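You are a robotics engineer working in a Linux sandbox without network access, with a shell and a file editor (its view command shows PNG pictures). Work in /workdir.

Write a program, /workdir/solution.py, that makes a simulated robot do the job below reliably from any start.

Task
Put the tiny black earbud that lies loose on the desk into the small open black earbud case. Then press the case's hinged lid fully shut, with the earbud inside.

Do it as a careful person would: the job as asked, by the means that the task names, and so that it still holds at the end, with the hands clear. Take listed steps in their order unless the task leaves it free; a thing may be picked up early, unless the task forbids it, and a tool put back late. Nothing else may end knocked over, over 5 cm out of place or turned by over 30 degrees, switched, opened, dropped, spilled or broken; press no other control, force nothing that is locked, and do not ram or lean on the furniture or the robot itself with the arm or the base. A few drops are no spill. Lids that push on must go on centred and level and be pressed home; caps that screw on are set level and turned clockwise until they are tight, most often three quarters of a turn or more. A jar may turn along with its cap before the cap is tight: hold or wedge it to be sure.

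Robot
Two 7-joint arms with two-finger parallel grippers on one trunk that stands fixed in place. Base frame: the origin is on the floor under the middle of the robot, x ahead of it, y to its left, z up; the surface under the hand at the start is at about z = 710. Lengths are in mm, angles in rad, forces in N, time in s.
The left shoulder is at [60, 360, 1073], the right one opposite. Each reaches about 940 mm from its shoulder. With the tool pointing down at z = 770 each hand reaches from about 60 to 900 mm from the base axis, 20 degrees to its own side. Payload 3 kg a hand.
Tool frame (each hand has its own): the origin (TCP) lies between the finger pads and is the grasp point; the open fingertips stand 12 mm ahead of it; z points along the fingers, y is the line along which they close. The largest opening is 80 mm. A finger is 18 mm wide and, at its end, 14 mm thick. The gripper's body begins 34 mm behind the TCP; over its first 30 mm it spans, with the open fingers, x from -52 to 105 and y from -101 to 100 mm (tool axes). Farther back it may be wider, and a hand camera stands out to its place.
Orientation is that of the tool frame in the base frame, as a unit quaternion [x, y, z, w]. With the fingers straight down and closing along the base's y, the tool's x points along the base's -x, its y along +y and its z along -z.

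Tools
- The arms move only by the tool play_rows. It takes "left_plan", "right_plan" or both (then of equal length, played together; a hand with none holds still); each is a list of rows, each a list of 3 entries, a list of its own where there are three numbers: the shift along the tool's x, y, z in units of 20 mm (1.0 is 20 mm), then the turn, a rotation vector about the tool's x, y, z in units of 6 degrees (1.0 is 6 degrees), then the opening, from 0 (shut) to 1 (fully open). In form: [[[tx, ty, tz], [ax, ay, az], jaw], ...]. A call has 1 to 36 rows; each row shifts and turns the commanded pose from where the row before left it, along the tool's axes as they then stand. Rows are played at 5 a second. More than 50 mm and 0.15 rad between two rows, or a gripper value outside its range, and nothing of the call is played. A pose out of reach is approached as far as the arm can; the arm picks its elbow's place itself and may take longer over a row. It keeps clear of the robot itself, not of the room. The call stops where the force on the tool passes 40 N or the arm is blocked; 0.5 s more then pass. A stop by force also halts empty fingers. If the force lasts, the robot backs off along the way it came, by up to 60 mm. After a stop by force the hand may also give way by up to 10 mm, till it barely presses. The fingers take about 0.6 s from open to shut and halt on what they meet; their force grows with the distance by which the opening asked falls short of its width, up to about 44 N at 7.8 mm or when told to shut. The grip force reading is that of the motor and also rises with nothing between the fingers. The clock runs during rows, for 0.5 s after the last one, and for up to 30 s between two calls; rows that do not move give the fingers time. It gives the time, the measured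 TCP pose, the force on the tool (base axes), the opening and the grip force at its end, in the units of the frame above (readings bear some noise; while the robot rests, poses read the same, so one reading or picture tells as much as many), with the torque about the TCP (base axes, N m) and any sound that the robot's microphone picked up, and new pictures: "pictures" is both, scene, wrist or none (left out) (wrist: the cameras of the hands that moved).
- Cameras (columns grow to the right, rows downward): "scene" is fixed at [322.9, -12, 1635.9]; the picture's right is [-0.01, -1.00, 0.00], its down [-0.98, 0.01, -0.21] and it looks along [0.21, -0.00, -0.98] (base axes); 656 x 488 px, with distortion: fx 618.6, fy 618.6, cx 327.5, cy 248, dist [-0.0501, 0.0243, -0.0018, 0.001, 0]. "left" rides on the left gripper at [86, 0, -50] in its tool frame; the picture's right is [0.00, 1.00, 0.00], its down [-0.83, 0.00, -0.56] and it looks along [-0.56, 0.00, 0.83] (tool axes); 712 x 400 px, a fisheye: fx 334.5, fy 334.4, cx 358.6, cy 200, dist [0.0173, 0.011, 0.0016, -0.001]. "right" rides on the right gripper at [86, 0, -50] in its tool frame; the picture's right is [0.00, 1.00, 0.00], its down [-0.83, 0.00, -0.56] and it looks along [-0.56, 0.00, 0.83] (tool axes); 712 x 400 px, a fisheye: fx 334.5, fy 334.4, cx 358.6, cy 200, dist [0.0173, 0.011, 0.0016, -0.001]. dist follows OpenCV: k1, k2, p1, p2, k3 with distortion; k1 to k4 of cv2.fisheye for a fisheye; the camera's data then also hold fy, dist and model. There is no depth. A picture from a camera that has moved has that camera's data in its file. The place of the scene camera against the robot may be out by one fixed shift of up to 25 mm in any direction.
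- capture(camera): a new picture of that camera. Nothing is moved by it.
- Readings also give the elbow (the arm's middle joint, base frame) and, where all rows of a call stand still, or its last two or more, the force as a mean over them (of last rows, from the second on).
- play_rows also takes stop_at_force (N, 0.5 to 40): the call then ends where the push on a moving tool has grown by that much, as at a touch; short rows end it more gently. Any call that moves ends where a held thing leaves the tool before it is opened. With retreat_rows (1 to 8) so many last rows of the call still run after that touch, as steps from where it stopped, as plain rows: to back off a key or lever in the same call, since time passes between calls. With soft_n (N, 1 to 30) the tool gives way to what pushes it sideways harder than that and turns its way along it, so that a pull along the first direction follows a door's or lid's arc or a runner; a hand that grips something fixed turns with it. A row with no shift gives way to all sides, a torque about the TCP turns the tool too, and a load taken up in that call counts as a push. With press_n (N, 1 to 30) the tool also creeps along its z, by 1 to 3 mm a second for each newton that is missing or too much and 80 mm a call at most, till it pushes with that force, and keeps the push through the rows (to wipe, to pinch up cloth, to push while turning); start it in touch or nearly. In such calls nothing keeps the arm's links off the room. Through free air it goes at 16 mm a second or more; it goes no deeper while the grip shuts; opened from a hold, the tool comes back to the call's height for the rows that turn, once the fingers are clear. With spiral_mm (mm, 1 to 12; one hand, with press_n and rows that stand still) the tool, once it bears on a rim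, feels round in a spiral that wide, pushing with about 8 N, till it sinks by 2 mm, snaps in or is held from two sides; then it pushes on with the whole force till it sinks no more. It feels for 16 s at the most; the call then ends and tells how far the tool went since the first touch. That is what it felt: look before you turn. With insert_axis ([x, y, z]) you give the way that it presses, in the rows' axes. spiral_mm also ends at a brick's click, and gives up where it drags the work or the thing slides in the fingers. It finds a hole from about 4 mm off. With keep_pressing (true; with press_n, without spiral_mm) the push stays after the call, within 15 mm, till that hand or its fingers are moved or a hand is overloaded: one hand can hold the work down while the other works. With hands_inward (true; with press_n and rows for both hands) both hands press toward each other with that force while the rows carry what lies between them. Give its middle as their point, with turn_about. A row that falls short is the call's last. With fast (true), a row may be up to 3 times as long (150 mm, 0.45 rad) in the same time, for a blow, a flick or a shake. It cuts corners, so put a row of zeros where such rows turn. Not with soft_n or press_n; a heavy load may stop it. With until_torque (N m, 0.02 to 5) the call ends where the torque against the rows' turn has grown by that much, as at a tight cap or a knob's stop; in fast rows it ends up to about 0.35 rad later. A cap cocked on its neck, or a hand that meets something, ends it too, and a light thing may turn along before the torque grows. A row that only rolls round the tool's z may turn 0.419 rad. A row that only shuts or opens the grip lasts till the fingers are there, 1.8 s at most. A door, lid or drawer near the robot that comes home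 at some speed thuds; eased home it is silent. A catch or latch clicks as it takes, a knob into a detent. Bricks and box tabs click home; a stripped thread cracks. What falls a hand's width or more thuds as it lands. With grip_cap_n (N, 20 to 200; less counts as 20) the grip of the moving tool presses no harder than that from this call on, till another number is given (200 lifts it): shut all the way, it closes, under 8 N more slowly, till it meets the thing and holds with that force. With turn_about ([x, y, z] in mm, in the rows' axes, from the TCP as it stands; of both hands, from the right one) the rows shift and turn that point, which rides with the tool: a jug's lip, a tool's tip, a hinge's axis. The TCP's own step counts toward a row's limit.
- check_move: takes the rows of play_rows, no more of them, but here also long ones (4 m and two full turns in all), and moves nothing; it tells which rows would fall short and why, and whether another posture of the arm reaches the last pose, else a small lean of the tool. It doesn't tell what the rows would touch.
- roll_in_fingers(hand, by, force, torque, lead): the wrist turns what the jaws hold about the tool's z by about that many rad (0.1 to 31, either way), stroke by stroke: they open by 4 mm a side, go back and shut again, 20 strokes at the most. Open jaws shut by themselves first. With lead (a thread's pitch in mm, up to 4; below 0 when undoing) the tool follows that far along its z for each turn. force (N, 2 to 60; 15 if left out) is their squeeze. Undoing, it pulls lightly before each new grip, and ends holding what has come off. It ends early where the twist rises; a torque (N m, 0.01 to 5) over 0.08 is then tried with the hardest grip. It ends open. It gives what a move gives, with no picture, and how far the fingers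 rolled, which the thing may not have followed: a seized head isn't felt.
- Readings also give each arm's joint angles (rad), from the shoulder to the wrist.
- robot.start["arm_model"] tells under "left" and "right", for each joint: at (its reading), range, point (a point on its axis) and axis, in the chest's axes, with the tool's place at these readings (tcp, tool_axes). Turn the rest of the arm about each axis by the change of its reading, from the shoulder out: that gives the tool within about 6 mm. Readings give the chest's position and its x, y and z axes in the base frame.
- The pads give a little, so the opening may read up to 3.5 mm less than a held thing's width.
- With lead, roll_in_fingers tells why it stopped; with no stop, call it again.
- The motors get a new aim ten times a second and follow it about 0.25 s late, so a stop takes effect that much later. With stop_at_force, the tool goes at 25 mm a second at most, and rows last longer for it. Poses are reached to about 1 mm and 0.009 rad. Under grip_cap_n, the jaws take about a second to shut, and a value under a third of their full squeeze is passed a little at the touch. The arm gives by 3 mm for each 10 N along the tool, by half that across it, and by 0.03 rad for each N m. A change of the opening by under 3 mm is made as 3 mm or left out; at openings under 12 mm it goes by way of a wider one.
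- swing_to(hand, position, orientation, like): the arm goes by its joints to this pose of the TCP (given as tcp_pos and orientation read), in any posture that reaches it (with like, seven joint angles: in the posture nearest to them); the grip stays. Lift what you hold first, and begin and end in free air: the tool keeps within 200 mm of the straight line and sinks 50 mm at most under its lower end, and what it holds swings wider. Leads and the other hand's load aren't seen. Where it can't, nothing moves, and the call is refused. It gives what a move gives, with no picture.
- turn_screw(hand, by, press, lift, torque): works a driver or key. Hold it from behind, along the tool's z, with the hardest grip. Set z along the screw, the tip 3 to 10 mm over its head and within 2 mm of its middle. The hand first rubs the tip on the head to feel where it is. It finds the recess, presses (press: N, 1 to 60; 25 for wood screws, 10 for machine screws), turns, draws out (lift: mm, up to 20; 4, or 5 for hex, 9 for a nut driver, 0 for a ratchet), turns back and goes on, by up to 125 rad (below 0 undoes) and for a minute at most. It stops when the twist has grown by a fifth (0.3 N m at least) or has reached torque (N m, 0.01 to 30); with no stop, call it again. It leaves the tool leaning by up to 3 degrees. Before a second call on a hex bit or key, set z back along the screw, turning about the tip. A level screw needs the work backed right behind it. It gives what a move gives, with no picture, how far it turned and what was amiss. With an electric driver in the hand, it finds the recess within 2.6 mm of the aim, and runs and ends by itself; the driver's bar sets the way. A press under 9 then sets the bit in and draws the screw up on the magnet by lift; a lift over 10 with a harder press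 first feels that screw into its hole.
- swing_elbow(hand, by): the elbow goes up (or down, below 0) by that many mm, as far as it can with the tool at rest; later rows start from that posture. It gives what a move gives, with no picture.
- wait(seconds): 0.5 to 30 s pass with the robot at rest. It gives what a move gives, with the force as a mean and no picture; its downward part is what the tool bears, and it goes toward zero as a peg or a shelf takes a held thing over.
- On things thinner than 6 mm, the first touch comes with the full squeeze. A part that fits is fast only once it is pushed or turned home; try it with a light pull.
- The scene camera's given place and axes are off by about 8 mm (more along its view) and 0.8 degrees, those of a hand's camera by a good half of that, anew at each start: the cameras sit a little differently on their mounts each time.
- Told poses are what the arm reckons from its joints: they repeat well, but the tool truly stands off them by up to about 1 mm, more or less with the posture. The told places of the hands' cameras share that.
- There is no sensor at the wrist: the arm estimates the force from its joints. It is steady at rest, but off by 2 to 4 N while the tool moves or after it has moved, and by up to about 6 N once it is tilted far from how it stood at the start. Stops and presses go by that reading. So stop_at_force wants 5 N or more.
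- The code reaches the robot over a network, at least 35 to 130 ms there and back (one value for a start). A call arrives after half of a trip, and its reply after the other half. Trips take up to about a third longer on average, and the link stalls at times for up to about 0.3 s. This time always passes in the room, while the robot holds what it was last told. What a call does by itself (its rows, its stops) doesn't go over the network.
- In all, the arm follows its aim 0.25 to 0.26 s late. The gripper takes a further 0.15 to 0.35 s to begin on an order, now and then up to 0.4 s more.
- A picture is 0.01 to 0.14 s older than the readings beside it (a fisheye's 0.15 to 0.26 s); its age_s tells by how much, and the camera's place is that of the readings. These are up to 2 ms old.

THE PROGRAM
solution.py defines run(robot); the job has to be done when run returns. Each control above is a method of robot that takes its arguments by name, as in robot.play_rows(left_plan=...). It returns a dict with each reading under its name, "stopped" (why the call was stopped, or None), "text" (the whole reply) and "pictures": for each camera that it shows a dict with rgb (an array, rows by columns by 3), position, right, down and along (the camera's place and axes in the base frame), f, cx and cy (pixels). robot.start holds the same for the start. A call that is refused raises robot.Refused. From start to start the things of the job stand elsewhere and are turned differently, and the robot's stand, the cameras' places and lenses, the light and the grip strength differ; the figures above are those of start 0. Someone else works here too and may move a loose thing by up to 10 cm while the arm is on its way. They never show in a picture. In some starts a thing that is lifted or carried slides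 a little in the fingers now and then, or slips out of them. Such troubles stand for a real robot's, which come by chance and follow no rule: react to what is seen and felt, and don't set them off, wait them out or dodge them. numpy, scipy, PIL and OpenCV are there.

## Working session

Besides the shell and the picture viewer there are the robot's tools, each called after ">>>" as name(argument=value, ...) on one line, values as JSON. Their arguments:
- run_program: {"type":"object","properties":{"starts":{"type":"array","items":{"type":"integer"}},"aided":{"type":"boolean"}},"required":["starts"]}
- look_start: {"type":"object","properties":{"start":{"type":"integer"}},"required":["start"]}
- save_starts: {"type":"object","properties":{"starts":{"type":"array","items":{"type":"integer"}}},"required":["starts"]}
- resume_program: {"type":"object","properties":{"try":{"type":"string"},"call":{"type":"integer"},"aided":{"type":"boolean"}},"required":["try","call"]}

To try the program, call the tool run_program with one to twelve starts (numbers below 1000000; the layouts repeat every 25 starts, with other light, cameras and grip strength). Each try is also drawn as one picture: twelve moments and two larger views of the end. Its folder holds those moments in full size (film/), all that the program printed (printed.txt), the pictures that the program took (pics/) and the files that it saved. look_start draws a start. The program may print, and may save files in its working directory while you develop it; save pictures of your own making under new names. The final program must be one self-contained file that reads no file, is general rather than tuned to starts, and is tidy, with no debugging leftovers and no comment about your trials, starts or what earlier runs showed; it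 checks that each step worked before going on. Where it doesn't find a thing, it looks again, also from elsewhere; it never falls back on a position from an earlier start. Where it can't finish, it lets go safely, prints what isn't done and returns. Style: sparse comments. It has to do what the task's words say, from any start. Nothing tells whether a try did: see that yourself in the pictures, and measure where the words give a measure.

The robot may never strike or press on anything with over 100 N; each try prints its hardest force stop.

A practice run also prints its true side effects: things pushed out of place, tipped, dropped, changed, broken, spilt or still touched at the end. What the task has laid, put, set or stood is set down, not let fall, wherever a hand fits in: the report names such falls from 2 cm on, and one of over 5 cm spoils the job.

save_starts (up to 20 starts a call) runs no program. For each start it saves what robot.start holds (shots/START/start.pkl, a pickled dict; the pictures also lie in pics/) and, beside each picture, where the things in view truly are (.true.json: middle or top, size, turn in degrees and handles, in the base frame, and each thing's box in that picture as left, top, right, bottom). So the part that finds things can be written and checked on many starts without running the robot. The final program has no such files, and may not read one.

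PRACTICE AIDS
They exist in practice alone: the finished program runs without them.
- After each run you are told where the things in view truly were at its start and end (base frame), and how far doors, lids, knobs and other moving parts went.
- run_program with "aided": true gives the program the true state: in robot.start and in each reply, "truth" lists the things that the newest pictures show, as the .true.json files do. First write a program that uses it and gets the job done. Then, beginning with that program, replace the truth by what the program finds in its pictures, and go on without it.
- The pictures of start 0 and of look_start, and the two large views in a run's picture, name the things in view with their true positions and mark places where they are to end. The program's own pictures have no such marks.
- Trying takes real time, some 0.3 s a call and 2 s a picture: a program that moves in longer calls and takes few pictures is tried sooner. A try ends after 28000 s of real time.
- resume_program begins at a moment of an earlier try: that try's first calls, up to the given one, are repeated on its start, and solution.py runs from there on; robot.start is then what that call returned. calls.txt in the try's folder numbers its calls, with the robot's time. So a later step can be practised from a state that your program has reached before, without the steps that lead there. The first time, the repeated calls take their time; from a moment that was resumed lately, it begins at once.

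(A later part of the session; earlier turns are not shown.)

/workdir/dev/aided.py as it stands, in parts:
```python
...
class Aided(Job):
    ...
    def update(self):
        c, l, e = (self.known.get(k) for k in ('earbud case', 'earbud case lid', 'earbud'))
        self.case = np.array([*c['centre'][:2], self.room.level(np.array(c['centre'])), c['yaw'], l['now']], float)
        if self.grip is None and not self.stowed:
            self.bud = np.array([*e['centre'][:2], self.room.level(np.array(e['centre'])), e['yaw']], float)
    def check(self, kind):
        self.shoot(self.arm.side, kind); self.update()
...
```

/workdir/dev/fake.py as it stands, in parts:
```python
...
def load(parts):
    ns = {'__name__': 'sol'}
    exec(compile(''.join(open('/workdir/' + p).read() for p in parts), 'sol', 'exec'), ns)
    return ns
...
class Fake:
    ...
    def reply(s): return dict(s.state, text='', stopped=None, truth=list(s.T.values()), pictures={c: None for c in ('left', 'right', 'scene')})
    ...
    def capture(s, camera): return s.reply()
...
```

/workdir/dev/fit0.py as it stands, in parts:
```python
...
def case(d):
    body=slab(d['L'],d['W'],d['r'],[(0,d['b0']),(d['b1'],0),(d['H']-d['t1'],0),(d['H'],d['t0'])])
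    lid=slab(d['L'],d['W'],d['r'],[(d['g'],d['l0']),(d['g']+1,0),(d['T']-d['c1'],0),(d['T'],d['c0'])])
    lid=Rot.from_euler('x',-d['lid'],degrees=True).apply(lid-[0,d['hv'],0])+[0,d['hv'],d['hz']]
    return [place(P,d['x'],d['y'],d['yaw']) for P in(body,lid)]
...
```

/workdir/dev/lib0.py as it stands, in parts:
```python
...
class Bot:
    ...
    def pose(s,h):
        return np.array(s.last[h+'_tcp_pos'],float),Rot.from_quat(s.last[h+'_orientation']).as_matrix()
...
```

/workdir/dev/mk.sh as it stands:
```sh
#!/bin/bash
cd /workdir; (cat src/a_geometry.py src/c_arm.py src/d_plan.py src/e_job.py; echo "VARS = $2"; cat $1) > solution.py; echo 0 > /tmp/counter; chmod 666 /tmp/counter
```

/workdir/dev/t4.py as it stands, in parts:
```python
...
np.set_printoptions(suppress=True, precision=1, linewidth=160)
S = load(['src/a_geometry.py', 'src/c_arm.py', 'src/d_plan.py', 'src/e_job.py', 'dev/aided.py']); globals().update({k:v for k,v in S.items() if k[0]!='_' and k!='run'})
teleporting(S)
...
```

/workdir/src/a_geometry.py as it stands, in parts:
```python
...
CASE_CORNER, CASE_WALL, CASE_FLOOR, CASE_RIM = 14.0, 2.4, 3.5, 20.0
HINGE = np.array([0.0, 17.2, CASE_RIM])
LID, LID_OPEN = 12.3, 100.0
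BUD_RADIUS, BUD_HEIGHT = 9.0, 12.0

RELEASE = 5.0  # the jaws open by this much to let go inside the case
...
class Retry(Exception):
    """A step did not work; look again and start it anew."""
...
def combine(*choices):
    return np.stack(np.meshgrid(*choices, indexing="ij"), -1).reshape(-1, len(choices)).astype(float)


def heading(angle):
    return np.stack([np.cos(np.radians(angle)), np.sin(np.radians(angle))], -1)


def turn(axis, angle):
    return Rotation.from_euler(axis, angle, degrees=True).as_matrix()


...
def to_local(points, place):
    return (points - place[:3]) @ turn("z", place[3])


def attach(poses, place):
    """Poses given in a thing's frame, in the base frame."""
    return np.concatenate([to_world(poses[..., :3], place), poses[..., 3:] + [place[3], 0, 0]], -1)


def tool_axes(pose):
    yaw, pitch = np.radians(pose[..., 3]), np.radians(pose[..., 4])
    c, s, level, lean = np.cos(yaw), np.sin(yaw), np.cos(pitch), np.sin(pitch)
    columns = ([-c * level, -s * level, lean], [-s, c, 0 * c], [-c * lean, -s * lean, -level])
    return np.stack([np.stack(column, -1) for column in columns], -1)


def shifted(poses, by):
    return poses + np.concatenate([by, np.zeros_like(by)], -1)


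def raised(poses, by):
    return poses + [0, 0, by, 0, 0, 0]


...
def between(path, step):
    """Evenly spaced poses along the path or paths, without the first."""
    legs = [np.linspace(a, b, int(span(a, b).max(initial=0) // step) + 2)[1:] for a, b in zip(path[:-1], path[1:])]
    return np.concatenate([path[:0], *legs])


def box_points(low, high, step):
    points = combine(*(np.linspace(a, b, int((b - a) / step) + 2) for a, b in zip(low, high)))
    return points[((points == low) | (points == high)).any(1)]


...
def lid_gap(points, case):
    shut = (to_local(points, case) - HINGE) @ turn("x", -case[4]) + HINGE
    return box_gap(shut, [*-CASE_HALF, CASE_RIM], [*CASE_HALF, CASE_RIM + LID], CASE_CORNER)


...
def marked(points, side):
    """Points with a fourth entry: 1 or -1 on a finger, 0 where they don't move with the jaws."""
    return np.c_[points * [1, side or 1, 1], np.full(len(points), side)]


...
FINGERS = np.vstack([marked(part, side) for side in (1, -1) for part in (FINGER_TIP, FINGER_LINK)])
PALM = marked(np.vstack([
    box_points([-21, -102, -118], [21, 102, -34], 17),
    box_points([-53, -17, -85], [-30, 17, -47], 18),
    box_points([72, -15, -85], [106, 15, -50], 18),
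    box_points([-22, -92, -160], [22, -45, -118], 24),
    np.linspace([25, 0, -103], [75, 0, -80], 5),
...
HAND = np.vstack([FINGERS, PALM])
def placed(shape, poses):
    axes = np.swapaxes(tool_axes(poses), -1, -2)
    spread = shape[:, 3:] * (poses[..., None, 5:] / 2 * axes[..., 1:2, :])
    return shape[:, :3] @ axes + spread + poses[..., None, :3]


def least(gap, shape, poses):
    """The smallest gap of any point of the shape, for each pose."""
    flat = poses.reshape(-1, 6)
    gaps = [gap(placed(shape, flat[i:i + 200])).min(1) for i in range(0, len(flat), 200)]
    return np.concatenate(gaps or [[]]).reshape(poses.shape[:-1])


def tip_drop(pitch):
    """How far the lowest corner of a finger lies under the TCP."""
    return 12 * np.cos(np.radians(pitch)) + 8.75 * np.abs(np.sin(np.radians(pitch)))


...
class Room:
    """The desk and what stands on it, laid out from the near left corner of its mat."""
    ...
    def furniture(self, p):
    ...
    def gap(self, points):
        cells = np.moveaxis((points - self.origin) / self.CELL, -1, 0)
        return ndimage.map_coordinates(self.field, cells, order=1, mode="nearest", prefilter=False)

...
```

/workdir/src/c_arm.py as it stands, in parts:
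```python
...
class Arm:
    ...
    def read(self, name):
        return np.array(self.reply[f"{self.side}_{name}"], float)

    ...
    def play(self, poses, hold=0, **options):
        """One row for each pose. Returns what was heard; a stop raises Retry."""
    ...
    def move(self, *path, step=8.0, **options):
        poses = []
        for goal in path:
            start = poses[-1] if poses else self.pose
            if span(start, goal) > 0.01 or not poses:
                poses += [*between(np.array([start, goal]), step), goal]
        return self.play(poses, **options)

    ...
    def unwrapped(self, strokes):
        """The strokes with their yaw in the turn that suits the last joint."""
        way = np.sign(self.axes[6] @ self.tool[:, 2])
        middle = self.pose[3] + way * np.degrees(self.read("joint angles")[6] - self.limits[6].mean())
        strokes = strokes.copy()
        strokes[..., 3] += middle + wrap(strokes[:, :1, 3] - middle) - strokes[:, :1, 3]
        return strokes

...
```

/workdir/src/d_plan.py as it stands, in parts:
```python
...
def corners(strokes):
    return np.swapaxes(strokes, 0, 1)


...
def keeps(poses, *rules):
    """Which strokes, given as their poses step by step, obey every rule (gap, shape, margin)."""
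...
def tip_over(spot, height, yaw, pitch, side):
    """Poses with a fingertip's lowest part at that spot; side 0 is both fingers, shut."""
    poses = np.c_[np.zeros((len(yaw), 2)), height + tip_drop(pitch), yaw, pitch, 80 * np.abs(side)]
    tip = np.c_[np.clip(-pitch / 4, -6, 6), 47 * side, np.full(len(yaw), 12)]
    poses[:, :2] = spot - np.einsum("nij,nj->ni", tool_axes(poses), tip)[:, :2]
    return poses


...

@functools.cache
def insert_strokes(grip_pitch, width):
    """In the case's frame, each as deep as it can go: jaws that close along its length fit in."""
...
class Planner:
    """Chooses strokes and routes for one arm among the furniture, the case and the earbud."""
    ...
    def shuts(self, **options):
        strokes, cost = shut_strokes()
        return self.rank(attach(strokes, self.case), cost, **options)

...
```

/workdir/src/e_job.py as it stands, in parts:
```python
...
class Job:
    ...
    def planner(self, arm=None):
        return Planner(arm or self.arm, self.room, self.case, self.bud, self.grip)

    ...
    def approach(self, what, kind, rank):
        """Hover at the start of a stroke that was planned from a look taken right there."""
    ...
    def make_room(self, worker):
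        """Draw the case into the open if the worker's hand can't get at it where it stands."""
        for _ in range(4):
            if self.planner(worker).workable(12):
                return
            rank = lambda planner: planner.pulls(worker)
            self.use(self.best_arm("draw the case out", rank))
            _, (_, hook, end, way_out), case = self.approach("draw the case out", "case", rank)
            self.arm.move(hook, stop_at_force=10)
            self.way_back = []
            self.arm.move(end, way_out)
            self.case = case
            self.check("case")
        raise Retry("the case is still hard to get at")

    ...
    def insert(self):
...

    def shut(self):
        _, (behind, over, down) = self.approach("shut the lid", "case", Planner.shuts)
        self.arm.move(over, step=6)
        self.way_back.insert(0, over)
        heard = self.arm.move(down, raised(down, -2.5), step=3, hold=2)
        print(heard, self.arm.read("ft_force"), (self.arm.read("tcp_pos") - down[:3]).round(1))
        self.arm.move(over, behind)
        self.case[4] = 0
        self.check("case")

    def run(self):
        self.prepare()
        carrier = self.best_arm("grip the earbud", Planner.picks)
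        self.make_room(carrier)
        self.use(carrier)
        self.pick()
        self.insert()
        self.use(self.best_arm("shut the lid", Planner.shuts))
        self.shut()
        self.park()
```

View /tmp/a.png

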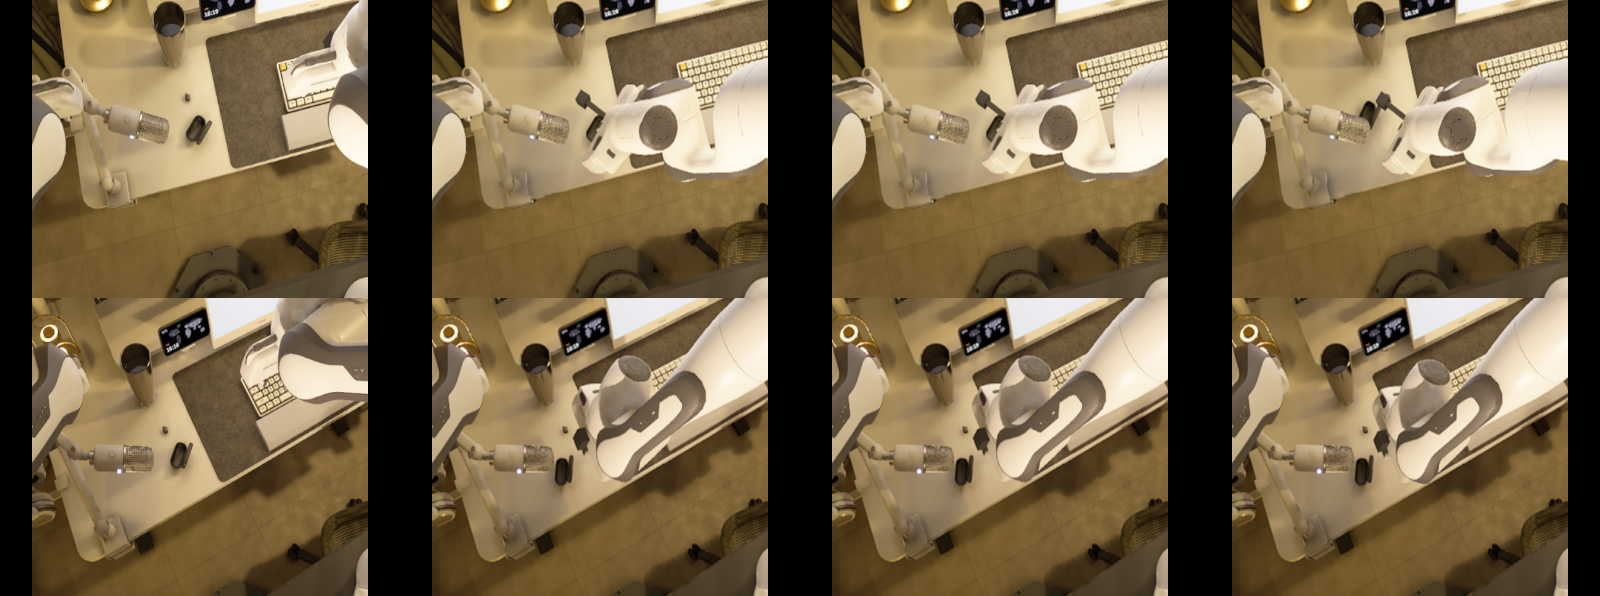

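```bash
cd /workdir && cat > dev/x_lid3.py <<'EOF'

def truth_of(reply):
    return {t['name']: t for t in reply.get('truth') or []}
def run(robot):
    job = Job(robot); T = truth_of(robot.start); arm = job.arm
    k = round(robot.start['pictures']['scene']['position'][0], 1); 
    yaw, pitch, side, v0 = (-45, -25, 0, 30) if abs(robot.start['pictures']['scene']['right'][0]) > .35 else (90, 25, 0, 26)
    print('variant', yaw, pitch)
    job.room = Room(np.array([442.5, -92.5, 710, 0.]))
    c = T['earbud case']; job.case = case = np.array([*c['centre'][:2], 710, c['yaw'], 100.])
    job.bud = np.r_[T['earbud']['centre'][:2], 710, 0]
    def at(v, h):
        p = np.array([0, 0, h + tip_drop(pitch), yaw, pitch, 80 * abs(side)], float)
        p[:2] = np.array([0, v]) - (tool_axes(p) @ [-8.75 * np.sign(pitch), 47 * side, 12])[:2]
        return arm.unwrapped(attach(p[None, None], case))[0, 0]
    def tell(tag):
        for cam in ('right', 'scene'):
            r = robot.capture(camera=cam); t = truth_of(r); T.update(t)
            if 'earbud case' in t: break
        c = T['earbud case']
        print('  ', arm.pose.round(0), 'gap %.0f' % least(job.planner().case_gap, HAND, arm.pose[None])[0], to_local(np.array(c['centre']), case).round(0), c['yaw'] - case[3], 'lid', T['earbud case lid']['now'], arm.read('ft_force'), arm.reply['clock'])
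    route = job.planner().route(at(v0, 64)[None])
    P = between(np.array([arm.pose, *route]), 22)
    for part in np.array_split(P, len(P) // 3):
        arm.play(part); tell(0)
    for h in (60, 57, 55.5, 54.5, 53.7, 52.9):
        arm.move(at(v0, h), step=1.5, hold=2); tell(h)
EOF
dev/mk.sh dev/x_lid3.py "[]"
```

```text
(no output)
```

>>> run_program(starts=[50,75], aided=true)

```text
start 50: the program ran to its end; ended at 26 s after 34 calls; force stops 0; side effects: earbud lid is still touched; picture: runs/011_start50/film.png
truly, at the start (base frame, mm): earbud middle [641.0, -9.0, 716.0], turned -13.0 degrees; earbud case middle [559.0, -15.0, 720.0], turned 133.0 degrees; earbud case lid middle [539.0, -34.0, 747.0], turned to 100.0 degrees (shut 0.0, open 100.0); microphone forearm middle [656.0, 240.0, 884.0], turned to -0.0 degrees (shut -40.0, open 60.0); microphone mute button middle [571.0, 140.0, 893.0], slid to -0.0 (shut 0.0, open 2.0); microphone arm middle [585.0, 246.0, 813.0], turned to 0.0 degrees (shut -50.0, open 15.0); microphone middle [564.0, 124.0, 860.0], turned to -0.0 degrees (shut -10.0, open 45.0); headset middle [650.0, 385.0, 801.0], turned -90.0 degrees; left ctrl key middle [556.0, -296.0, 729.0], slid to -0.0 (shut 0.0, open 3.0); sys key middle [556.0, -320.0, 729.0], slid to -0.0 (shut 0.0, open 3.0); left shift key middle [575.0, -305.0, 730.0], slid to -0.0 (shut 0.0, open 3.0); caps key middle [594.0, -301.0, 731.0], slid to -0.0 (shut 0.0, open 3.0); left alt key middle [556.0, -343.0, 729.0], slid to -0.0 (shut 0.0, open 3.0); z key middle [575.0, -336.0, 730.0], slid to -0.0 (shut 0.0, open 3.0); a key middle [594.0, -327.0, 731.0], slid to -0.0 (shut 0.0, open 3.0); tab key middle [613.0, -298.0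, 732.0], slid to -0.0 (shut 0.0, open 3.0)
truly, at the end (base frame, mm): earbud middle [641.0, -9.0, 716.0], turned -13.0 degrees; earbud case middle [559.0, -14.0, 720.0], turned 133.0 degrees; earbud case lid middle [538.0, -33.0, 746.0], turned to 100.0 degrees (shut 0.0, open 100.0); microphone forearm middle [656.0, 240.0, 884.0], turned to -0.0 degrees (shut -40.0, open 60.0); microphone middle [564.0, 124.0, 860.0], turned to -0.0 degrees (shut -10.0, open 45.0); microphone mute button middle [571.0, 140.0, 893.0], slid to -0.0 (shut 0.0, open 2.0); microphone arm middle [585.0, 246.0, 813.0], turned to 0.0 degrees (shut -50.0, open 15.0); steel tumbler middle [761.0, 6.0, 796.0], turned -90.0 degrees; headset middle [650.0, 385.0, 801.0], turned -90.0 degrees; left ctrl key middle [556.0, -296.0, 729.0], slid to -0.0 (shut 0.0, open 3.0); caps key middle [594.0, -301.0, 731.0], slid to -0.0 (shut 0.0, open 3.0); left shift key middle [575.0, -305.0, 730.0], slid to -0.0 (shut 0.0, open 3.0); tab key middle [613.0, -298.0, 732.0], slid to -0.0 (shut 0.0, open 3.0); tick key middle [632.0, -294.0, 733.0], slid to -0.0 (shut 0.0, open 3.0); esc key middle [651.0, -294.0, 734.0], slid to -0.0 (shut 0.0, open 3.0); sys key middle [556.0, -320.0, 729.0], slid to -0.0 (shut 0.0, open 3.0)
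truly, parts that move: earbud case lid turns from 0 (shut) to 100 (open) degrees: 100 at the start, 100 to 100 on the way, 100 at the end; microphone forearm turns from -40 (shut) to 60 (open) degrees: -0 at the start, -0 to -0 on the way, -0 at the end; microphone mute button slides from 0 (shut) to 2 (open) mm: -0 at the start, -0 to -0 on the way, -0 at the end; microphone arm turns from -50 (shut) to 15 (open) degrees: 0 at the start, 0 to 0 on the way, 0 at the end; microphone turns from -10 (shut) to 45 (open) degrees: -0 at the start, -0 to -0 on the way, -0 at the end; left ctrl key slides from 0 (shut) to 3 (open) mm: -0 at the start, -0 to -0 on the way, -0 at the end; sys key slides from 0 (shut) to 3 (open) mm: -0 at the start, -0 to -0 on the way, -0 at the end; left shift key slides from 0 (shut) to 3 (open) mm: -0 at the start, -0 to -0 on the way, -0 at the end
variant 90 25
   [ 503. -242. 1010.   21.    2.   72.] gap 269 [ 0.  0. 10.] 0.0 lid 100.0 [-0.4 -2.7  0.5] 3.2
   [ 507. -220.  989.   42.    5.   65.] gap 247 [ 0.  0. 10.] 0.0 lid 100.0 [-0.9 -1.6  0.2] 4.4
   [ 511. -198.  967.   63.    7.   57.] gap 227 [ 0.  0. 10.] 0.0 lid 100.0 [-1.2 -0.8  0.7] 5.6
   [ 515. -176.  946.   84.    9.   50.] gap 198 [ 0.  0. 10.] 0.0 lid 100.0 [-1.1 -1.7  0.4] 7.3
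   [ 519. -154.  925.  104.   12.   42.] gap 162 [ 0.  0. 10.] 0.0 lid 100.0 [-0.2 -2.5 -0.5] 8.5
   [ 523. -133.  903.  125.   14.   35.] gap 128 [ 0.  0. 10.] 0.0 lid 100.0 [-1.2 -1.2  0.5] 9.9
   [ 527. -111.  882.  146.   16.   27.] gap 99 [ 0.  0. 10.] 0.0 lid 100.0 [-0.9 -1.3  1.7] 11.1
   [531. -89. 861. 167.  19.  20.] gap 72 [ 0.  0. 10.] 0.0 lid 100.0 [-2.3 -0.5  0.3] 12.3
   [535. -67. 839. 188.  21.  12.] gap 48 [ 0.  0. 10.] 0.0 lid 100.0 [-0.2 -1.1  0.8] 13.5
   [539. -45. 818. 209.  23.   5.] gap 30 [ 0.  0. 10.] 0.0 lid 100.0 [-1.5 -1.2  1.4] 15.2
   [542. -31. 789. 223.  25.   0.] gap 10 [ 0.  0. 10.] 0.0 lid 100.0 [-0.9 -1.7  2.1] 16.4
   [542. -31. 785. 223.  25.   0.] gap 6 [ 0.  0. 10.] 0.0 lid 100.0 [-1.1 -1.2  2. ] 18.2
   [542. -31. 782. 223.  25.   0.] gap 3 [ 0.  0. 10.] 0.0 lid 100.0 [-0.9 -1.3  1.6] 20.0
   [542. -31. 780. 223.  25.   0.] gap 2 [ 0.  0. 10.] 0.0 lid 100.0 [-0.4 -1.8  1.8] 21.6
   [542. -31. 779. 223.  25.   0.] gap 1 [ 0.  0. 10.] 0.0 lid 100.0 [-0.5 -2.3  3.8] 23.0
   [542. -31. 778. 223.  25.   0.] gap -0 [ 1. -1. 10.] 0.0 lid 100.0 [-0.5 -2.6  5.9] 24.4
   [542. -31. 777. 223.  25.   0.] gap -1 [ 1. -1. 10.] 0.0 lid 100.0 [-1.  -2.5  7.8] 25.9

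start 75: the program ran to its end; ended at 20 s after 24 calls; force stops 0; side effects: earbud lid is still touched; picture: runs/011_start75/film.png
truly, at the start (base frame, mm): earbud middle [641.0, -9.0, 716.0], turned -13.0 degrees; earbud case middle [559.0, -15.0, 720.0], turned 133.0 degrees; earbud case lid middle [539.0, -34.0, 747.0], turned to 100.0 degrees (shut 0.0, open 100.0); microphone forearm middle [656.0, 240.0, 884.0], turned to -0.0 degrees (shut -40.0, open 60.0); microphone mute button middle [571.0, 140.0, 893.0], slid to -0.0 (shut 0.0, open 2.0); microphone middle [564.0, 124.0, 860.0], turned to -0.0 degrees (shut -10.0, open 45.0); microphone arm middle [585.0, 246.0, 813.0], turned to 0.0 degrees (shut -50.0, open 15.0); headset middle [650.0, 385.0, 801.0], turned -90.0 degrees; left ctrl key middle [556.0, -296.0, 729.0], slid to -0.0 (shut 0.0, open 3.0); sys key middle [556.0, -320.0, 729.0], slid to -0.0 (shut 0.0, open 3.0); left shift key middle [575.0, -305.0, 730.0], slid to -0.0 (shut 0.0, open 3.0); caps key middle [594.0, -301.0, 731.0], slid to -0.0 (shut 0.0, open 3.0); left alt key middle [556.0, -343.0, 729.0], slid to -0.0 (shut 0.0, open 3.0); z key middle [575.0, -336.0, 730.0], slid to -0.0 (shut 0.0, open 3.0); a key middle [594.0, -327.0, 731.0], slid to -0.0 (shut 0.0, open 3.0); tab key middle [613.0, -298.0, 732.0], slid to -0.0 (shut 0.0, open 3.0)
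truly, at the end (base frame, mm): earbud middle [641.0, -9.0, 716.0], turned -13.0 degrees; earbud case middle [559.0, -15.0, 720.0], turned 133.0 degrees; earbud case lid middle [539.0, -34.0, 746.0], turned to 100.0 degrees (shut 0.0, open 100.0); microphone forearm middle [656.0, 240.0, 884.0], turned to -0.0 degrees (shut -40.0, open 60.0); microphone mute button middle [571.0, 140.0, 893.0], slid to -0.0 (shut 0.0, open 2.0); microphone middle [564.0, 124.0, 860.0], turned to -0.0 degrees (shut -10.0, open 45.0); microphone arm middle [585.0, 246.0, 813.0], turned to 0.0 degrees (shut -50.0, open 15.0); steel tumbler middle [761.0, 6.0, 796.0], turned -90.0 degrees; headset middle [650.0, 385.0, 801.0], turned -90.0 degrees; caps key middle [594.0, -301.0, 731.0], slid to -0.0 (shut 0.0, open 3.0); left shift key middle [575.0, -305.0, 730.0], slid to -0.0 (shut 0.0, open 3.0); tab key middle [613.0, -298.0, 732.0], slid to -0.0 (shut 0.0, open 3.0); tick key middle [632.0, -294.0, 733.0], slid to -0.0 (shut 0.0, open 3.0); esc key middle [651.0, -294.0, 734.0], slid to -0.0 (shut 0.0, open 3.0); one key middle [632.0, -313.0, 733.0], slid to -0.0 (shut 0.0, open 3.0); brown phone middle [807.0, -159.0, 828.0], turned 1.0 degrees
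truly, parts that move: earbud case lid turns from 0 (shut) to 100 (open) degrees: 100 at the start, 100 to 100 on the way, 100 at the end; microphone forearm turns from -40 (shut) to 60 (open) degrees: -0 at the start, -0 to -0 on the way, -0 at the end; microphone mute button slides from 0 (shut) to 2 (open) mm: -0 at the start, -0 to -0 on the way, -0 at the end; microphone turns from -10 (shut) to 45 (open) degrees: -0 at the start, -0 to -0 on the way, -0 at the end; microphone arm turns from -50 (shut) to 15 (open) degrees: 0 at the start, 0 to 0 on the way, 0 at the end; left ctrl key slides from 0 (shut) to 3 (open) mm: -0 at the start, -0 to -0 on the way, -0 at the end; sys key slides from 0 (shut) to 3 (open) mm: -0 at the start, -0 to -0 on the way, -0 at the end; left shift key slides from 0 (shut) to 3 (open) mm: -0 at the start, -0 to -0 on the way, -0 at the end
variant -45 -25
   [ 517. -223.  954.   15.   -4.   67.] gap 211 [ 0.  0. 10.] 0.0 lid 100.0 [-0.3  0.2  0.1] 2.8
   [ 522. -173.  910.   34.  -10.   49.] gap 154 [ 0.  0. 10.] 0.0 lid 100.0 [-0.3 -0.3 -0.2] 4.4
   [ 526. -134.  877.   49.  -14.   36.] gap 113 [ 0.  0. 10.] 0.0 lid 100.0 [ 0.   0.5 -0.9] 5.7
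   [530. -96. 844.  64. -18.  22.] gap 70 [ 0.  0. 10.] 0.0 lid 100.0 [-0.8 -0.3  0.8] 7.1
   [534. -58. 811.  78. -22.   9.] gap 30 [ 0.  0. 10.] 0.0 lid 100.0 [-0.3 -1.3  0.5] 8.4
   [537. -33. 789.  88. -25.   0.] gap 10 [ 0.  0. 10.] 0.0 lid 100.0 [-0.5 -0.3 -0.2] 9.8
   [537. -33. 785.  88. -25.   0.] gap 6 [ 0.  0. 10.] 0.0 lid 100.0 [ 0.3 -0.4  0.5] 11.8
   [537. -33. 782.  88. -25.   0.] gap 3 [ 0.  0. 10.] 0.0 lid 100.0 [-1.4 -1.2  0.4] 13.8
   [537. -33. 780.  88. -25.   0.] gap 1 [ 0.  0. 10.] 0.0 lid 100.0 [-0.6 -1.7  0.9] 15.6
   [537. -33. 779.  88. -25.   0.] gap 0 [ 0.  0. 10.] 0.0 lid 100.0 [-1.4 -1.5  2.8] 17.1
   [537. -33. 778.  88. -25.   0.] gap -0 [ 0.  0. 10.] 0.0 lid 100.0 [-1.4 -1.4  3.4] 18.7
   [537. -33. 777.  88. -25.   0.] gap -1 [ 0.  0. 10.] 0.0 lid 100.0 [-1.8 -1.7  5.4] 20.2
```

```bash
cd /workdir && head -5 runs/010_start50/calls.txt; python - <<'EOF'
s=open('/workdir/dev/x_lid3.py').read()
i=s.index("    route = job.planner()")
s=s[:i]+'''    route = job.planner().route(at(v0, 64)[None])
    route[-1, 2] += 25
    arm.move(*route, step=22); tell(0)
    for h in (80, 70, 64, 57, 54.5):
        arm.move(at(v0, h), step=3, hold=2); tell(h)
'''
open('/workdir/dev/x_lid4.py','w').write(s)
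EOF
dev/mk.sh dev/x_lid4.py "[]"
```

```text
1 9.1 s play_rows
2 9.8 s play_rows
3 11.6 s play_rows
4 13.1 s play_rows
5 14.5 s play_rows
```

>>> run_program(starts=[50,75], aided=true)

```text
start 50: the program ran to its end; ended at 19 s after 13 calls; force stops 0; side effects: earbud lid is still touched; picture: runs/012_start50/film.png
truly, at the start (base frame, mm): earbud middle [641.0, -9.0, 716.0], turned -13.0 degrees; earbud case middle [559.0, -15.0, 720.0], turned 133.0 degrees; earbud case lid middle [539.0, -34.0, 747.0], turned to 100.0 degrees (shut 0.0, open 100.0); microphone forearm middle [656.0, 240.0, 884.0], turned to -0.0 degrees (shut -40.0, open 60.0); microphone mute button middle [571.0, 140.0, 893.0], slid to -0.0 (shut 0.0, open 2.0); microphone arm middle [585.0, 246.0, 813.0], turned to 0.0 degrees (shut -50.0, open 15.0); microphone middle [564.0, 124.0, 860.0], turned to -0.0 degrees (shut -10.0, open 45.0); headset middle [650.0, 385.0, 801.0], turned -90.0 degrees; left ctrl key middle [556.0, -296.0, 729.0], slid to -0.0 (shut 0.0, open 3.0); sys key middle [556.0, -320.0, 729.0], slid to -0.0 (shut 0.0, open 3.0); left shift key middle [575.0, -305.0, 730.0], slid to -0.0 (shut 0.0, open 3.0); caps key middle [594.0, -301.0, 731.0], slid to -0.0 (shut 0.0, open 3.0); left alt key middle [556.0, -343.0, 729.0], slid to -0.0 (shut 0.0, open 3.0); z key middle [575.0, -336.0, 730.0], slid to -0.0 (shut 0.0, open 3.0); a key middle [594.0, -327.0, 731.0], slid to -0.0 (shut 0.0, open 3.0); tab key middle [613.0, -298.0, 732.0], slid to -0.0 (shut 0.0, open 3.0)
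truly, at the end (base frame, mm): earbud middle [641.0, -9.0, 716.0], turned -13.0 degrees; earbud case middle [559.0, -15.0, 720.0], turned 133.0 degrees; earbud case lid middle [539.0, -33.0, 746.0], turned to 100.0 degrees (shut 0.0, open 100.0); microphone forearm middle [656.0, 240.0, 884.0], turned to -0.0 degrees (shut -40.0, open 60.0); microphone middle [564.0, 124.0, 860.0], turned to -0.0 degrees (shut -10.0, open 45.0); microphone mute button middle [571.0, 140.0, 893.0], slid to -0.0 (shut 0.0, open 2.0); microphone arm middle [585.0, 246.0, 813.0], turned to 0.0 degrees (shut -50.0, open 15.0); steel tumbler middle [761.0, 6.0, 796.0], turned -90.0 degrees; headset middle [650.0, 385.0, 801.0], turned -90.0 degrees; left ctrl key middle [556.0, -296.0, 729.0], slid to -0.0 (shut 0.0, open 3.0); caps key middle [594.0, -301.0, 731.0], slid to -0.0 (shut 0.0, open 3.0); left shift key middle [575.0, -305.0, 730.0], slid to -0.0 (shut 0.0, open 3.0); tab key middle [613.0, -298.0, 732.0], slid to -0.0 (shut 0.0, open 3.0); tick key middle [632.0, -294.0, 733.0], slid to -0.0 (shut 0.0, open 3.0); esc key middle [651.0, -294.0, 734.0], slid to -0.0 (shut 0.0, open 3.0); sys key middle [556.0, -320.0, 729.0], slid to -0.0 (shut 0.0, open 3.0)
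truly, parts that move: earbud case lid turns from 0 (shut) to 100 (open) degrees: 100 at the start, 100 to 100 on the way, 100 at the end; microphone forearm turns from -40 (shut) to 60 (open) degrees: -0 at the start, -0 to -0 on the way, -0 at the end; microphone mute button slides from 0 (shut) to 2 (open) mm: -0 at the start, -0 to -0 on the way, -0 at the end; microphone arm turns from -50 (shut) to 15 (open) degrees: 0 at the start, 0 to 0 on the way, 0 at the end; microphone turns from -10 (shut) to 45 (open) degrees: -0 at the start, -0 to -0 on the way, -0 at the end; left ctrl key slides from 0 (shut) to 3 (open) mm: -0 at the start, -0 to -0 on the way, -0 at the end; sys key slides from 0 (shut) to 3 (open) mm: -0 at the start, -0 to -0 on the way, -0 at the end; left shift key slides from 0 (shut) to 3 (open) mm: -0 at the start, -0 to -0 on the way, -0 at the end
variant 90 25
   [542. -31. 814. 223.  25.   0.] gap 30 [ 0.  0. 10.] 0.0 lid 100.0 [-0.3 -1.1 -0.1] 9.9
   [542. -31. 805. 223.  25.   0.] gap 26 [ 0.  0. 10.] 0.0 lid 100.0 [-0.4 -1.1  1.8] 11.9
   [542. -31. 795. 223.  25.   0.] gap 16 [ 0.  0. 10.] 0.0 lid 100.0 [ 0.  -0.5  1.9] 13.9
   [542. -31. 789. 223.  25.   0.] gap 10 [ 0.  0. 10.] 0.0 lid 100.0 [-0.1 -0.7  1.8] 15.7
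   [542. -31. 782. 223.  25.   0.] gap 3 [ 0.  0. 10.] 0.0 lid 100.0 [-0.6 -2.1  1.2] 17.6
   [542. -31. 779. 223.  25.   0.] gap 1 [ 0.  0. 10.] 0.0 lid 100.0 [-0.9 -2.9  3.7] 18.9

start 75: the program ran to its end; ended at 17 s after 12 calls; force stops 0; side effects: none; picture: runs/012_start75/film.png
truly, at the start (base frame, mm): earbud middle [641.0, -9.0, 716.0], turned -13.0 degrees; earbud case middle [559.0, -15.0, 720.0], turned 133.0 degrees; earbud case lid middle [539.0, -34.0, 747.0], turned to 100.0 degrees (shut 0.0, open 100.0); microphone forearm middle [656.0, 240.0, 884.0], turned to -0.0 degrees (shut -40.0, open 60.0); microphone mute button middle [571.0, 140.0, 893.0], slid to -0.0 (shut 0.0, open 2.0); microphone middle [564.0, 124.0, 860.0], turned to -0.0 degrees (shut -10.0, open 45.0); microphone arm middle [585.0, 246.0, 813.0], turned to 0.0 degrees (shut -50.0, open 15.0); headset middle [650.0, 385.0, 801.0], turned -90.0 degrees; left ctrl key middle [556.0, -296.0, 729.0], slid to -0.0 (shut 0.0, open 3.0); sys key middle [556.0, -320.0, 729.0], slid to -0.0 (shut 0.0, open 3.0); left shift key middle [575.0, -305.0, 730.0], slid to -0.0 (shut 0.0, open 3.0); caps key middle [594.0, -301.0, 731.0], slid to -0.0 (shut 0.0, open 3.0); left alt key middle [556.0, -343.0, 729.0], slid to -0.0 (shut 0.0, open 3.0); z key middle [575.0, -336.0, 730.0], slid to -0.0 (shut 0.0, open 3.0); a key middle [594.0, -327.0, 731.0], slid to -0.0 (shut 0.0, open 3.0); tab key middle [613.0, -298.0, 732.0], slid to -0.0 (shut 0.0, open 3.0)
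truly, at the end (base frame, mm): earbud middle [641.0, -9.0, 716.0], turned -13.0 degrees; earbud case middle [586.0, 36.0, 720.0], turned 144.0 degrees; earbud case lid middle [570.0, 14.0, 747.0], turned to 100.0 degrees (shut 0.0, open 100.0); microphone forearm middle [656.0, 240.0, 884.0], turned to -0.0 degrees (shut -40.0, open 60.0); microphone mute button middle [571.0, 140.0, 893.0], slid to -0.0 (shut 0.0, open 2.0); microphone middle [564.0, 124.0, 860.0], turned to -0.0 degrees (shut -10.0, open 45.0); microphone arm middle [585.0, 246.0, 813.0], turned to 0.0 degrees (shut -50.0, open 15.0); steel tumbler middle [761.0, 6.0, 796.0], turned -90.0 degrees; headset middle [650.0, 385.0, 801.0], turned -90.0 degrees; caps key middle [594.0, -301.0, 731.0], slid to -0.0 (shut 0.0, open 3.0); left shift key middle [575.0, -305.0, 730.0], slid to -0.0 (shut 0.0, open 3.0); tab key middle [613.0, -298.0, 732.0], slid to -0.0 (shut 0.0, open 3.0); tick key middle [632.0, -294.0, 733.0], slid to -0.0 (shut 0.0, open 3.0); esc key middle [651.0, -294.0, 734.0], slid to -0.0 (shut 0.0, open 3.0); one key middle [632.0, -313.0, 733.0], slid to -0.0 (shut 0.0, open 3.0); brown phone middle [807.0, -159.0, 828.0], turned 1.0 degrees
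truly, parts that move: earbud case lid turns from 0 (shut) to 100 (open) degrees: 100 at the start, 100 to 100 on the way, 100 at the end; microphone forearm turns from -40 (shut) to 60 (open) degrees: -0 at the start, -0 to -0 on the way, -0 at the end; microphone mute button slides from 0 (shut) to 2 (open) mm: -0 at the start, -0 to -0 on the way, -0 at the end; microphone turns from -10 (shut) to 45 (open) degrees: -0 at the start, -0 to -0 on the way, -0 at the end; microphone arm turns from -50 (shut) to 15 (open) degrees: 0 at the start, 0 to 0 on the way, 0 at the end; left ctrl key slides from 0 (shut) to 3 (open) mm: -0 at the start, -0 to -0 on the way, -0 at the end; sys key slides from 0 (shut) to 3 (open) mm: -0 at the start, -0 to -0 on the way, -0 at the end; left shift key slides from 0 (shut) to 3 (open) mm: -0 at the start, -0 to -0 on the way, -0 at the end
variant -45 -25
   [537. -33. 814.  88. -25.   0.] gap 30 [ 19. -55.  10.] 11.0 lid 100.0 [-0.6 -1.4 -1.5] 6.8
   [537. -33. 805.  88. -25.   0.] gap 26 [ 19. -55.  10.] 11.0 lid 100.0 [-0.2 -1.5 -0.2] 9.0
   [537. -33. 795.  88. -25.   0.] gap 16 [ 19. -55.  10.] 11.0 lid 100.0 [-0.5 -0.5  0.1] 11.1
   [537. -33. 789.  88. -25.   0.] gap 10 [ 19. -55.  10.] 11.0 lid 100.0 [-1.   0.2 -0.5] 13.1
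   [537. -33. 782.  88. -25.   0.] gap 3 [ 19. -55.  10.] 11.0 lid 100.0 [-1.5 -0.4  0.2] 15.1
   [537. -33. 779.  88. -25.   0.] gap 0 [ 19. -55.  10.] 11.0 lid 100.0 [-0.7 -2.   0.4] 16.6
```

```bash
cd /workdir && python - <<'EOF'
import sys; sys.path.insert(0,'dev')
from fake import *
np.set_printoptions(suppress=True, precision=1, linewidth=160)
S=load(['src/a_geometry.py','src/c_arm.py','src/d_plan.py']); globals().update({k:v for k,v in S.items() if k[0]!='_'})
room=Room(np.array([442.5,-92.5,710,0.])); case=np.array([559,-15,710,133,100.])
def at(v,h,yaw,pitch):
    p = np.array([0, 0, h + tip_drop(pitch), yaw, pitch, 0], float)
    p[:2] = np.array([0, v]) - (tool_axes(p) @ [-8.75 * np.sign(pitch), 0, 12])[:2]
    return attach(p[None, None], case)[0, 0]
dense=marked(np.vstack([box_points([-21,-102,-118],[21,102,-34],4),box_points([72,-15,-85],[106,15,-50],4)]),0)
for name,yaw,pitch,path in [('25',0,0,[(-13,44.9),(-18.8,38.2),(-22.6,30.3),(-22.6,45),(-22.6,60)]),('50',90,25,[(-17,39.5),(-22.8,32.8),(-26.6,25),(-26.6,45),(-26.6,60)]),('0',0,-35,[(-22.6,30),(-22.6,60)]),('75',-45,-25,[(-22.6,25),(-22.6,60)])]:
    for v,h in path:
        p=at(v,h,yaw,pitch); out=[]
        for sh in (HAND,dense):
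            P=placed(sh,p); g=room.furniture(to_local(P,room.corner)); out+=[g.min().round(1),room.gap(P).min().round(1),sh[g.argmin()]]
        print(name,v,h,*out)
EOF
```

```text
25 -13 44.9 5.4 5.4 [-53. -17. -85.   0.] 26.8 27.2 [-21.  -39.2 -79.8   0. ]
25 -18.8 38.2 1.8 2.0 [-53. -17. -85.   0.] 26.9 27.2 [-21.  -35.3 -87.5   0. ]
25 -22.6 30.3 0.2 0.5 [-53. -17. -85.   0.] 26.8 27.2 [-21.  -31.4 -95.1   0. ]
25 -22.6 45 -2.7 -1.3 [-53. -17. -85.   0.] 26.9 27.2 [-21.  -31.4 -79.8   0. ]
25 -22.6 60 -1.9 -0.6 [-53.  -17.  -72.3   0. ] 26.9 27.2 [-21.  -31.4 -64.5   0. ]
50 -17 39.5 14.5 14.8 [ 21.  -86.3 -50.8   0. ] 13.7 14.2 [ 21.  -86.3 -56.9   0. ]
50 -22.8 32.8 11.3 11.6 [ 21.  -86.3 -67.6   0. ] 11.3 11.6 [ 21.  -86.3 -68.4   0. ]
50 -26.6 25 12.0 12.5 [ 21.  -86.3 -84.4   0. ] 11.1 11.4 [ 21.  -86.3 -76.    0. ]
50 -26.6 45 4.2 5.0 [ 21.  -86.3 -67.6   0. ] 2.7 4.2 [ 21.  -86.3 -56.9   0. ]
50 -26.6 60 -2.1 -1.3 [ 21.  -86.3 -50.8   0. ] -3.0 -2.0 [ 21.  -86.3 -45.5   0. ]
0 -22.6 30 7.7 7.9 [  22.  -92. -160.    0.] 13.9 14.1 [  21. -102. -118.    0.]
0 -22.6 60 12.0 12.2 [  21. -102. -118.    0.] 12.0 12.2 [  21. -102. -118.    0.]
75 -22.6 25 26.2 26.6 [-53.   17.  -59.7   0. ] 46.9 47.0 [ -21.  -102.   -49.3    0. ]
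75 -22.6 60 17.1 17.7 [-53.  17. -47.   0.] 43.2 43.5 [-21.   23.5 -34.    0. ]
```

```bash
cd /workdir && python - <<'EOF'
import re
s=open('src/d_plan.py').read()
i=s.index('@functools.cache\ndef shut_strokes'); j=s.index('@functools.cache\ndef hook_strokes')
s=s[:i]+'''def lid_spot(length, depth, angle):
    """Where a point of the lid lies, that far from the hinge and from the lid's rim."""
    return HINGE + turn("x", -angle) @ [0, -length, depth]


@functools.cache
def shut_strokes(angle):
    """In the case's frame: a fingertip rides on the lid as it turns.

    The hinge is too stiff for a level push, which would only slide the case. So an upright lid is
    drawn over by its top edge while the finger bears on it; after that it can be pressed down.
    """
    yaw, pitch, side, along = combine(range(0, 360, 10), range(-48, 49, 6), (0, 1, -1), (0, -10, 10)).T
    ahead, aside = np.abs(heading(yaw)).T
    sole = np.where(side, 7, 14) * ahead + 8.75 * aside * (pitch == 0)  # half the tip's lowest part, across the case
    if angle > UPRIGHT:
        spots = [lid_spot(35.3, 6, stage) + [0, 0, 2] for stage in (angle, (angle + LEANING) / 2, LEANING)]
        back = 0 * sole
    else:
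        spots = [lid_spot(27, LID, stage) for stage in (angle, angle / 2, 0)]
        back = sole
    spots = [spots[0] + [0, 0, 16], *spots, spots[-1] * [1, 1, 0] + [0, 0, spots[0][2] + 8]]
    strokes = np.stack([tip_over(np.c_[along, across + back], height, yaw, pitch, side) for _, across, height in spots], 1)
    fit = keeps(corners(strokes), (open_case_gap, PALM, 4))
    cost = (pitch / 12) ** 2 + (14 - sole) / 2 + 4 * np.abs(side) + np.abs(along) / 3
    return strokes[fit], cost[fit]


def riding(pose, case, end):
    """From above the lid: the poses that keep the fingertip on it, without slipping, till it stands at end."""
    poses, count = [], int((case[4] - end) / 5) + 2
    forward = np.r_[heading(case[3] - 90), 0] * np.radians(case[4] - end) / (count - 1)
    for angle in np.linspace(case[4], end, count):
        for _ in range(8):
            gaps = lid_gap(points := placed(TIP_SKIN, pose), [*case[:4], angle])
            pose = raised(pose, -gaps.min())
        poses.append(pose)
        pose = shifted(pose, forward * (points[gaps.argmin(), 2] - case[2] - CASE_RIM))
    return np.array(poses)


'''+s[j:]
s=s.replace("strokes, cost = shut_strokes()\n","strokes, cost = shut_strokes(round(self.case[4] / 4) * 4)\n")
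s=s.replace("np.clip(-pitch / 4, -6, 6)","-8.75 * np.sign(pitch)")
open('src/d_plan.py','w').write(s)
s=open('src/a_geometry.py').read()
s=s.replace("LID, LID_OPEN = 12.3, 100.0\n","LID, LID_OPEN = 12.3, 100.0\nUPRIGHT, LEANING = 58, 48  # a lid that stands steeper than the first is drawn over to the second\n")
s=s.replace("PALM = marked(","TIP_SKIN = np.vstack([marked(box_points([-8.75, 0, -4.6], [8.75, 14.3, 12], 0.8), side) for side in (1, -1)])\nPALM = marked(")
open('src/a_geometry.py','w').write(s)
s=open('src/e_job.py').read()
i=s.index('    def shut(self):'); j=s.index('    def run(self):')
s=s[:i]+'''    def feel(self, pose):
        """Come down on a surface expected at this pose; returns how much higher it lies."""
        self.arm.move(raised(pose, 3), step=4, hold=2)
        unloaded = self.arm.read("ft_force")[2]
        for depth in np.arange(0, 5, 0.8):
            self.arm.move(raised(pose, -depth), step=1.5, hold=2)
            rise = self.arm.read("tcp_pos")[2] - pose[2]
            print('feel %.1f %.1f %.1f' % (depth, rise, self.arm.read("ft_force")[2] - unloaded))
            if rise + depth > 1 and self.arm.read("ft_force")[2] - unloaded > 2.5:
                return rise
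        raise Retry("the finger did not meet the lid")

    def shut(self):
        _, stroke = self.approach("shut the lid", "case", Planner.shuts)
        if self.case[4] > UPRIGHT:
            arc = riding(stroke[0], self.case, LEANING)
            arc = raised(arc, self.feel(arc[0]))
            arc[:, 2] -= np.linspace(1.7, 0.6, len(arc))
            heard = self.arm.move(*arc, step=3)
            self.case[4] = LEANING
        else:
            arc = riding(stroke[0], self.case, 0)
            heard = self.arm.move(raised(arc[0], 3), *raised(arc, -1), raised(arc[-1], -2.5), step=3, hold=2)
            self.case[4] = 0
        print(heard, self.arm.read("ft_force"), (self.arm.read("tcp_pos") - arc[-1, :3]).round(1))
        self.arm.move(stroke[-1])
        self.check("case")

'''+s[j:]
s=s.replace("        self.shut()\n","        for _ in range(4):\n            self.shut()\n            if self.case[4] < 2:\n                break\n")
open('src/e_job.py','w').write(s)
EOF
cat dev/t4.py dev/t5.py
```

```text
from fake import *
np.set_printoptions(suppress=True, precision=1, linewidth=160)
S = load(['src/a_geometry.py', 'src/c_arm.py', 'src/d_plan.py', 'src/e_job.py', 'dev/aided.py']); globals().update({k:v for k,v in S.items() if k[0]!='_' and k!='run'})
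teleporting(S)
S['print']=lambda *a:None
old=Job.go; oslack=Arm.slack; SL=[]
def slack(self,room,path,jump=False):
    r=oslack(self,room,path,jump)
    if not jump: SL.append(r.max())
    return r
Arm.slack=slack
def go(self,what,ranked):
    t=time.time(); P=self.planner(); SL.clear()
    try: e=old(self,what,ranked); print(' ',self.arm.side,what,'%.0f'%e[0],e[1][0],e[1][-1][:3],P.gaps(e[1]).min(0),[i for i,x in enumerate(ranked) if x is e],'%.1fs'%(time.time()-t),len(SL)); return e
    except OutOfReach:
        print(' FAIL',what,'ranked',len(ranked),'from',self.arm.pose,P.gaps(self.arm.pose),self.arm.read('joint angles').round(2),'slacks',len(SL),np.array(SL[:5])*10,'%.1fs'%(time.time()-t))
        for e in ranked[:2]: print('    ',e[1][0],e[1][-1],P.gaps(e[1]).ravel())
        raise
Job.go=go
for s in map(int,sys.argv[1:]):
    st,T=layout(s); r=Fake(S,st,T); job=Aided(r); print(s)
    try: job.run()
    except Exception as e: print(' !',repr(e),job.case,job.bud)
from fake import *
import cProfile,pstats
np.set_printoptions(suppress=True, precision=1, linewidth=160)
S = load(['src/a_geometry.py', 'src/c_arm.py', 'src/d_plan.py', 'src/e_job.py', 'dev/aided.py']); globals().update({k:v for k,v in S.items() if k[0]!='_' and k!='run'})
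st,T=layout(0); r=Fake(S,st,T); job=Aided(r); job.prepare()
Arm.slack=lambda self,room,path:np.ones(path.shape[1])
yaws=[(0,135,270),(60,180,315)][int(sys.argv[1])]
def best(f):
    R=f(tight=5,count=1); return least(job.room.gap,HAND,R[0][1]).min() if R else 0
for yaw in yaws:
    print('yaw',yaw)
    for x in (690,650,610,570,530,490,465):
        row=[]
        for y in (130,100,70,40,10,-20):
            P=Planner(job.arm,job.room,np.array([x,y,710,yaw,100.]),None); row.append('%2d/%-2d'%(min(best(P.inserts),30),min(best(P.shuts),30)))
        print(x,' '.join(row),flush=True)
```

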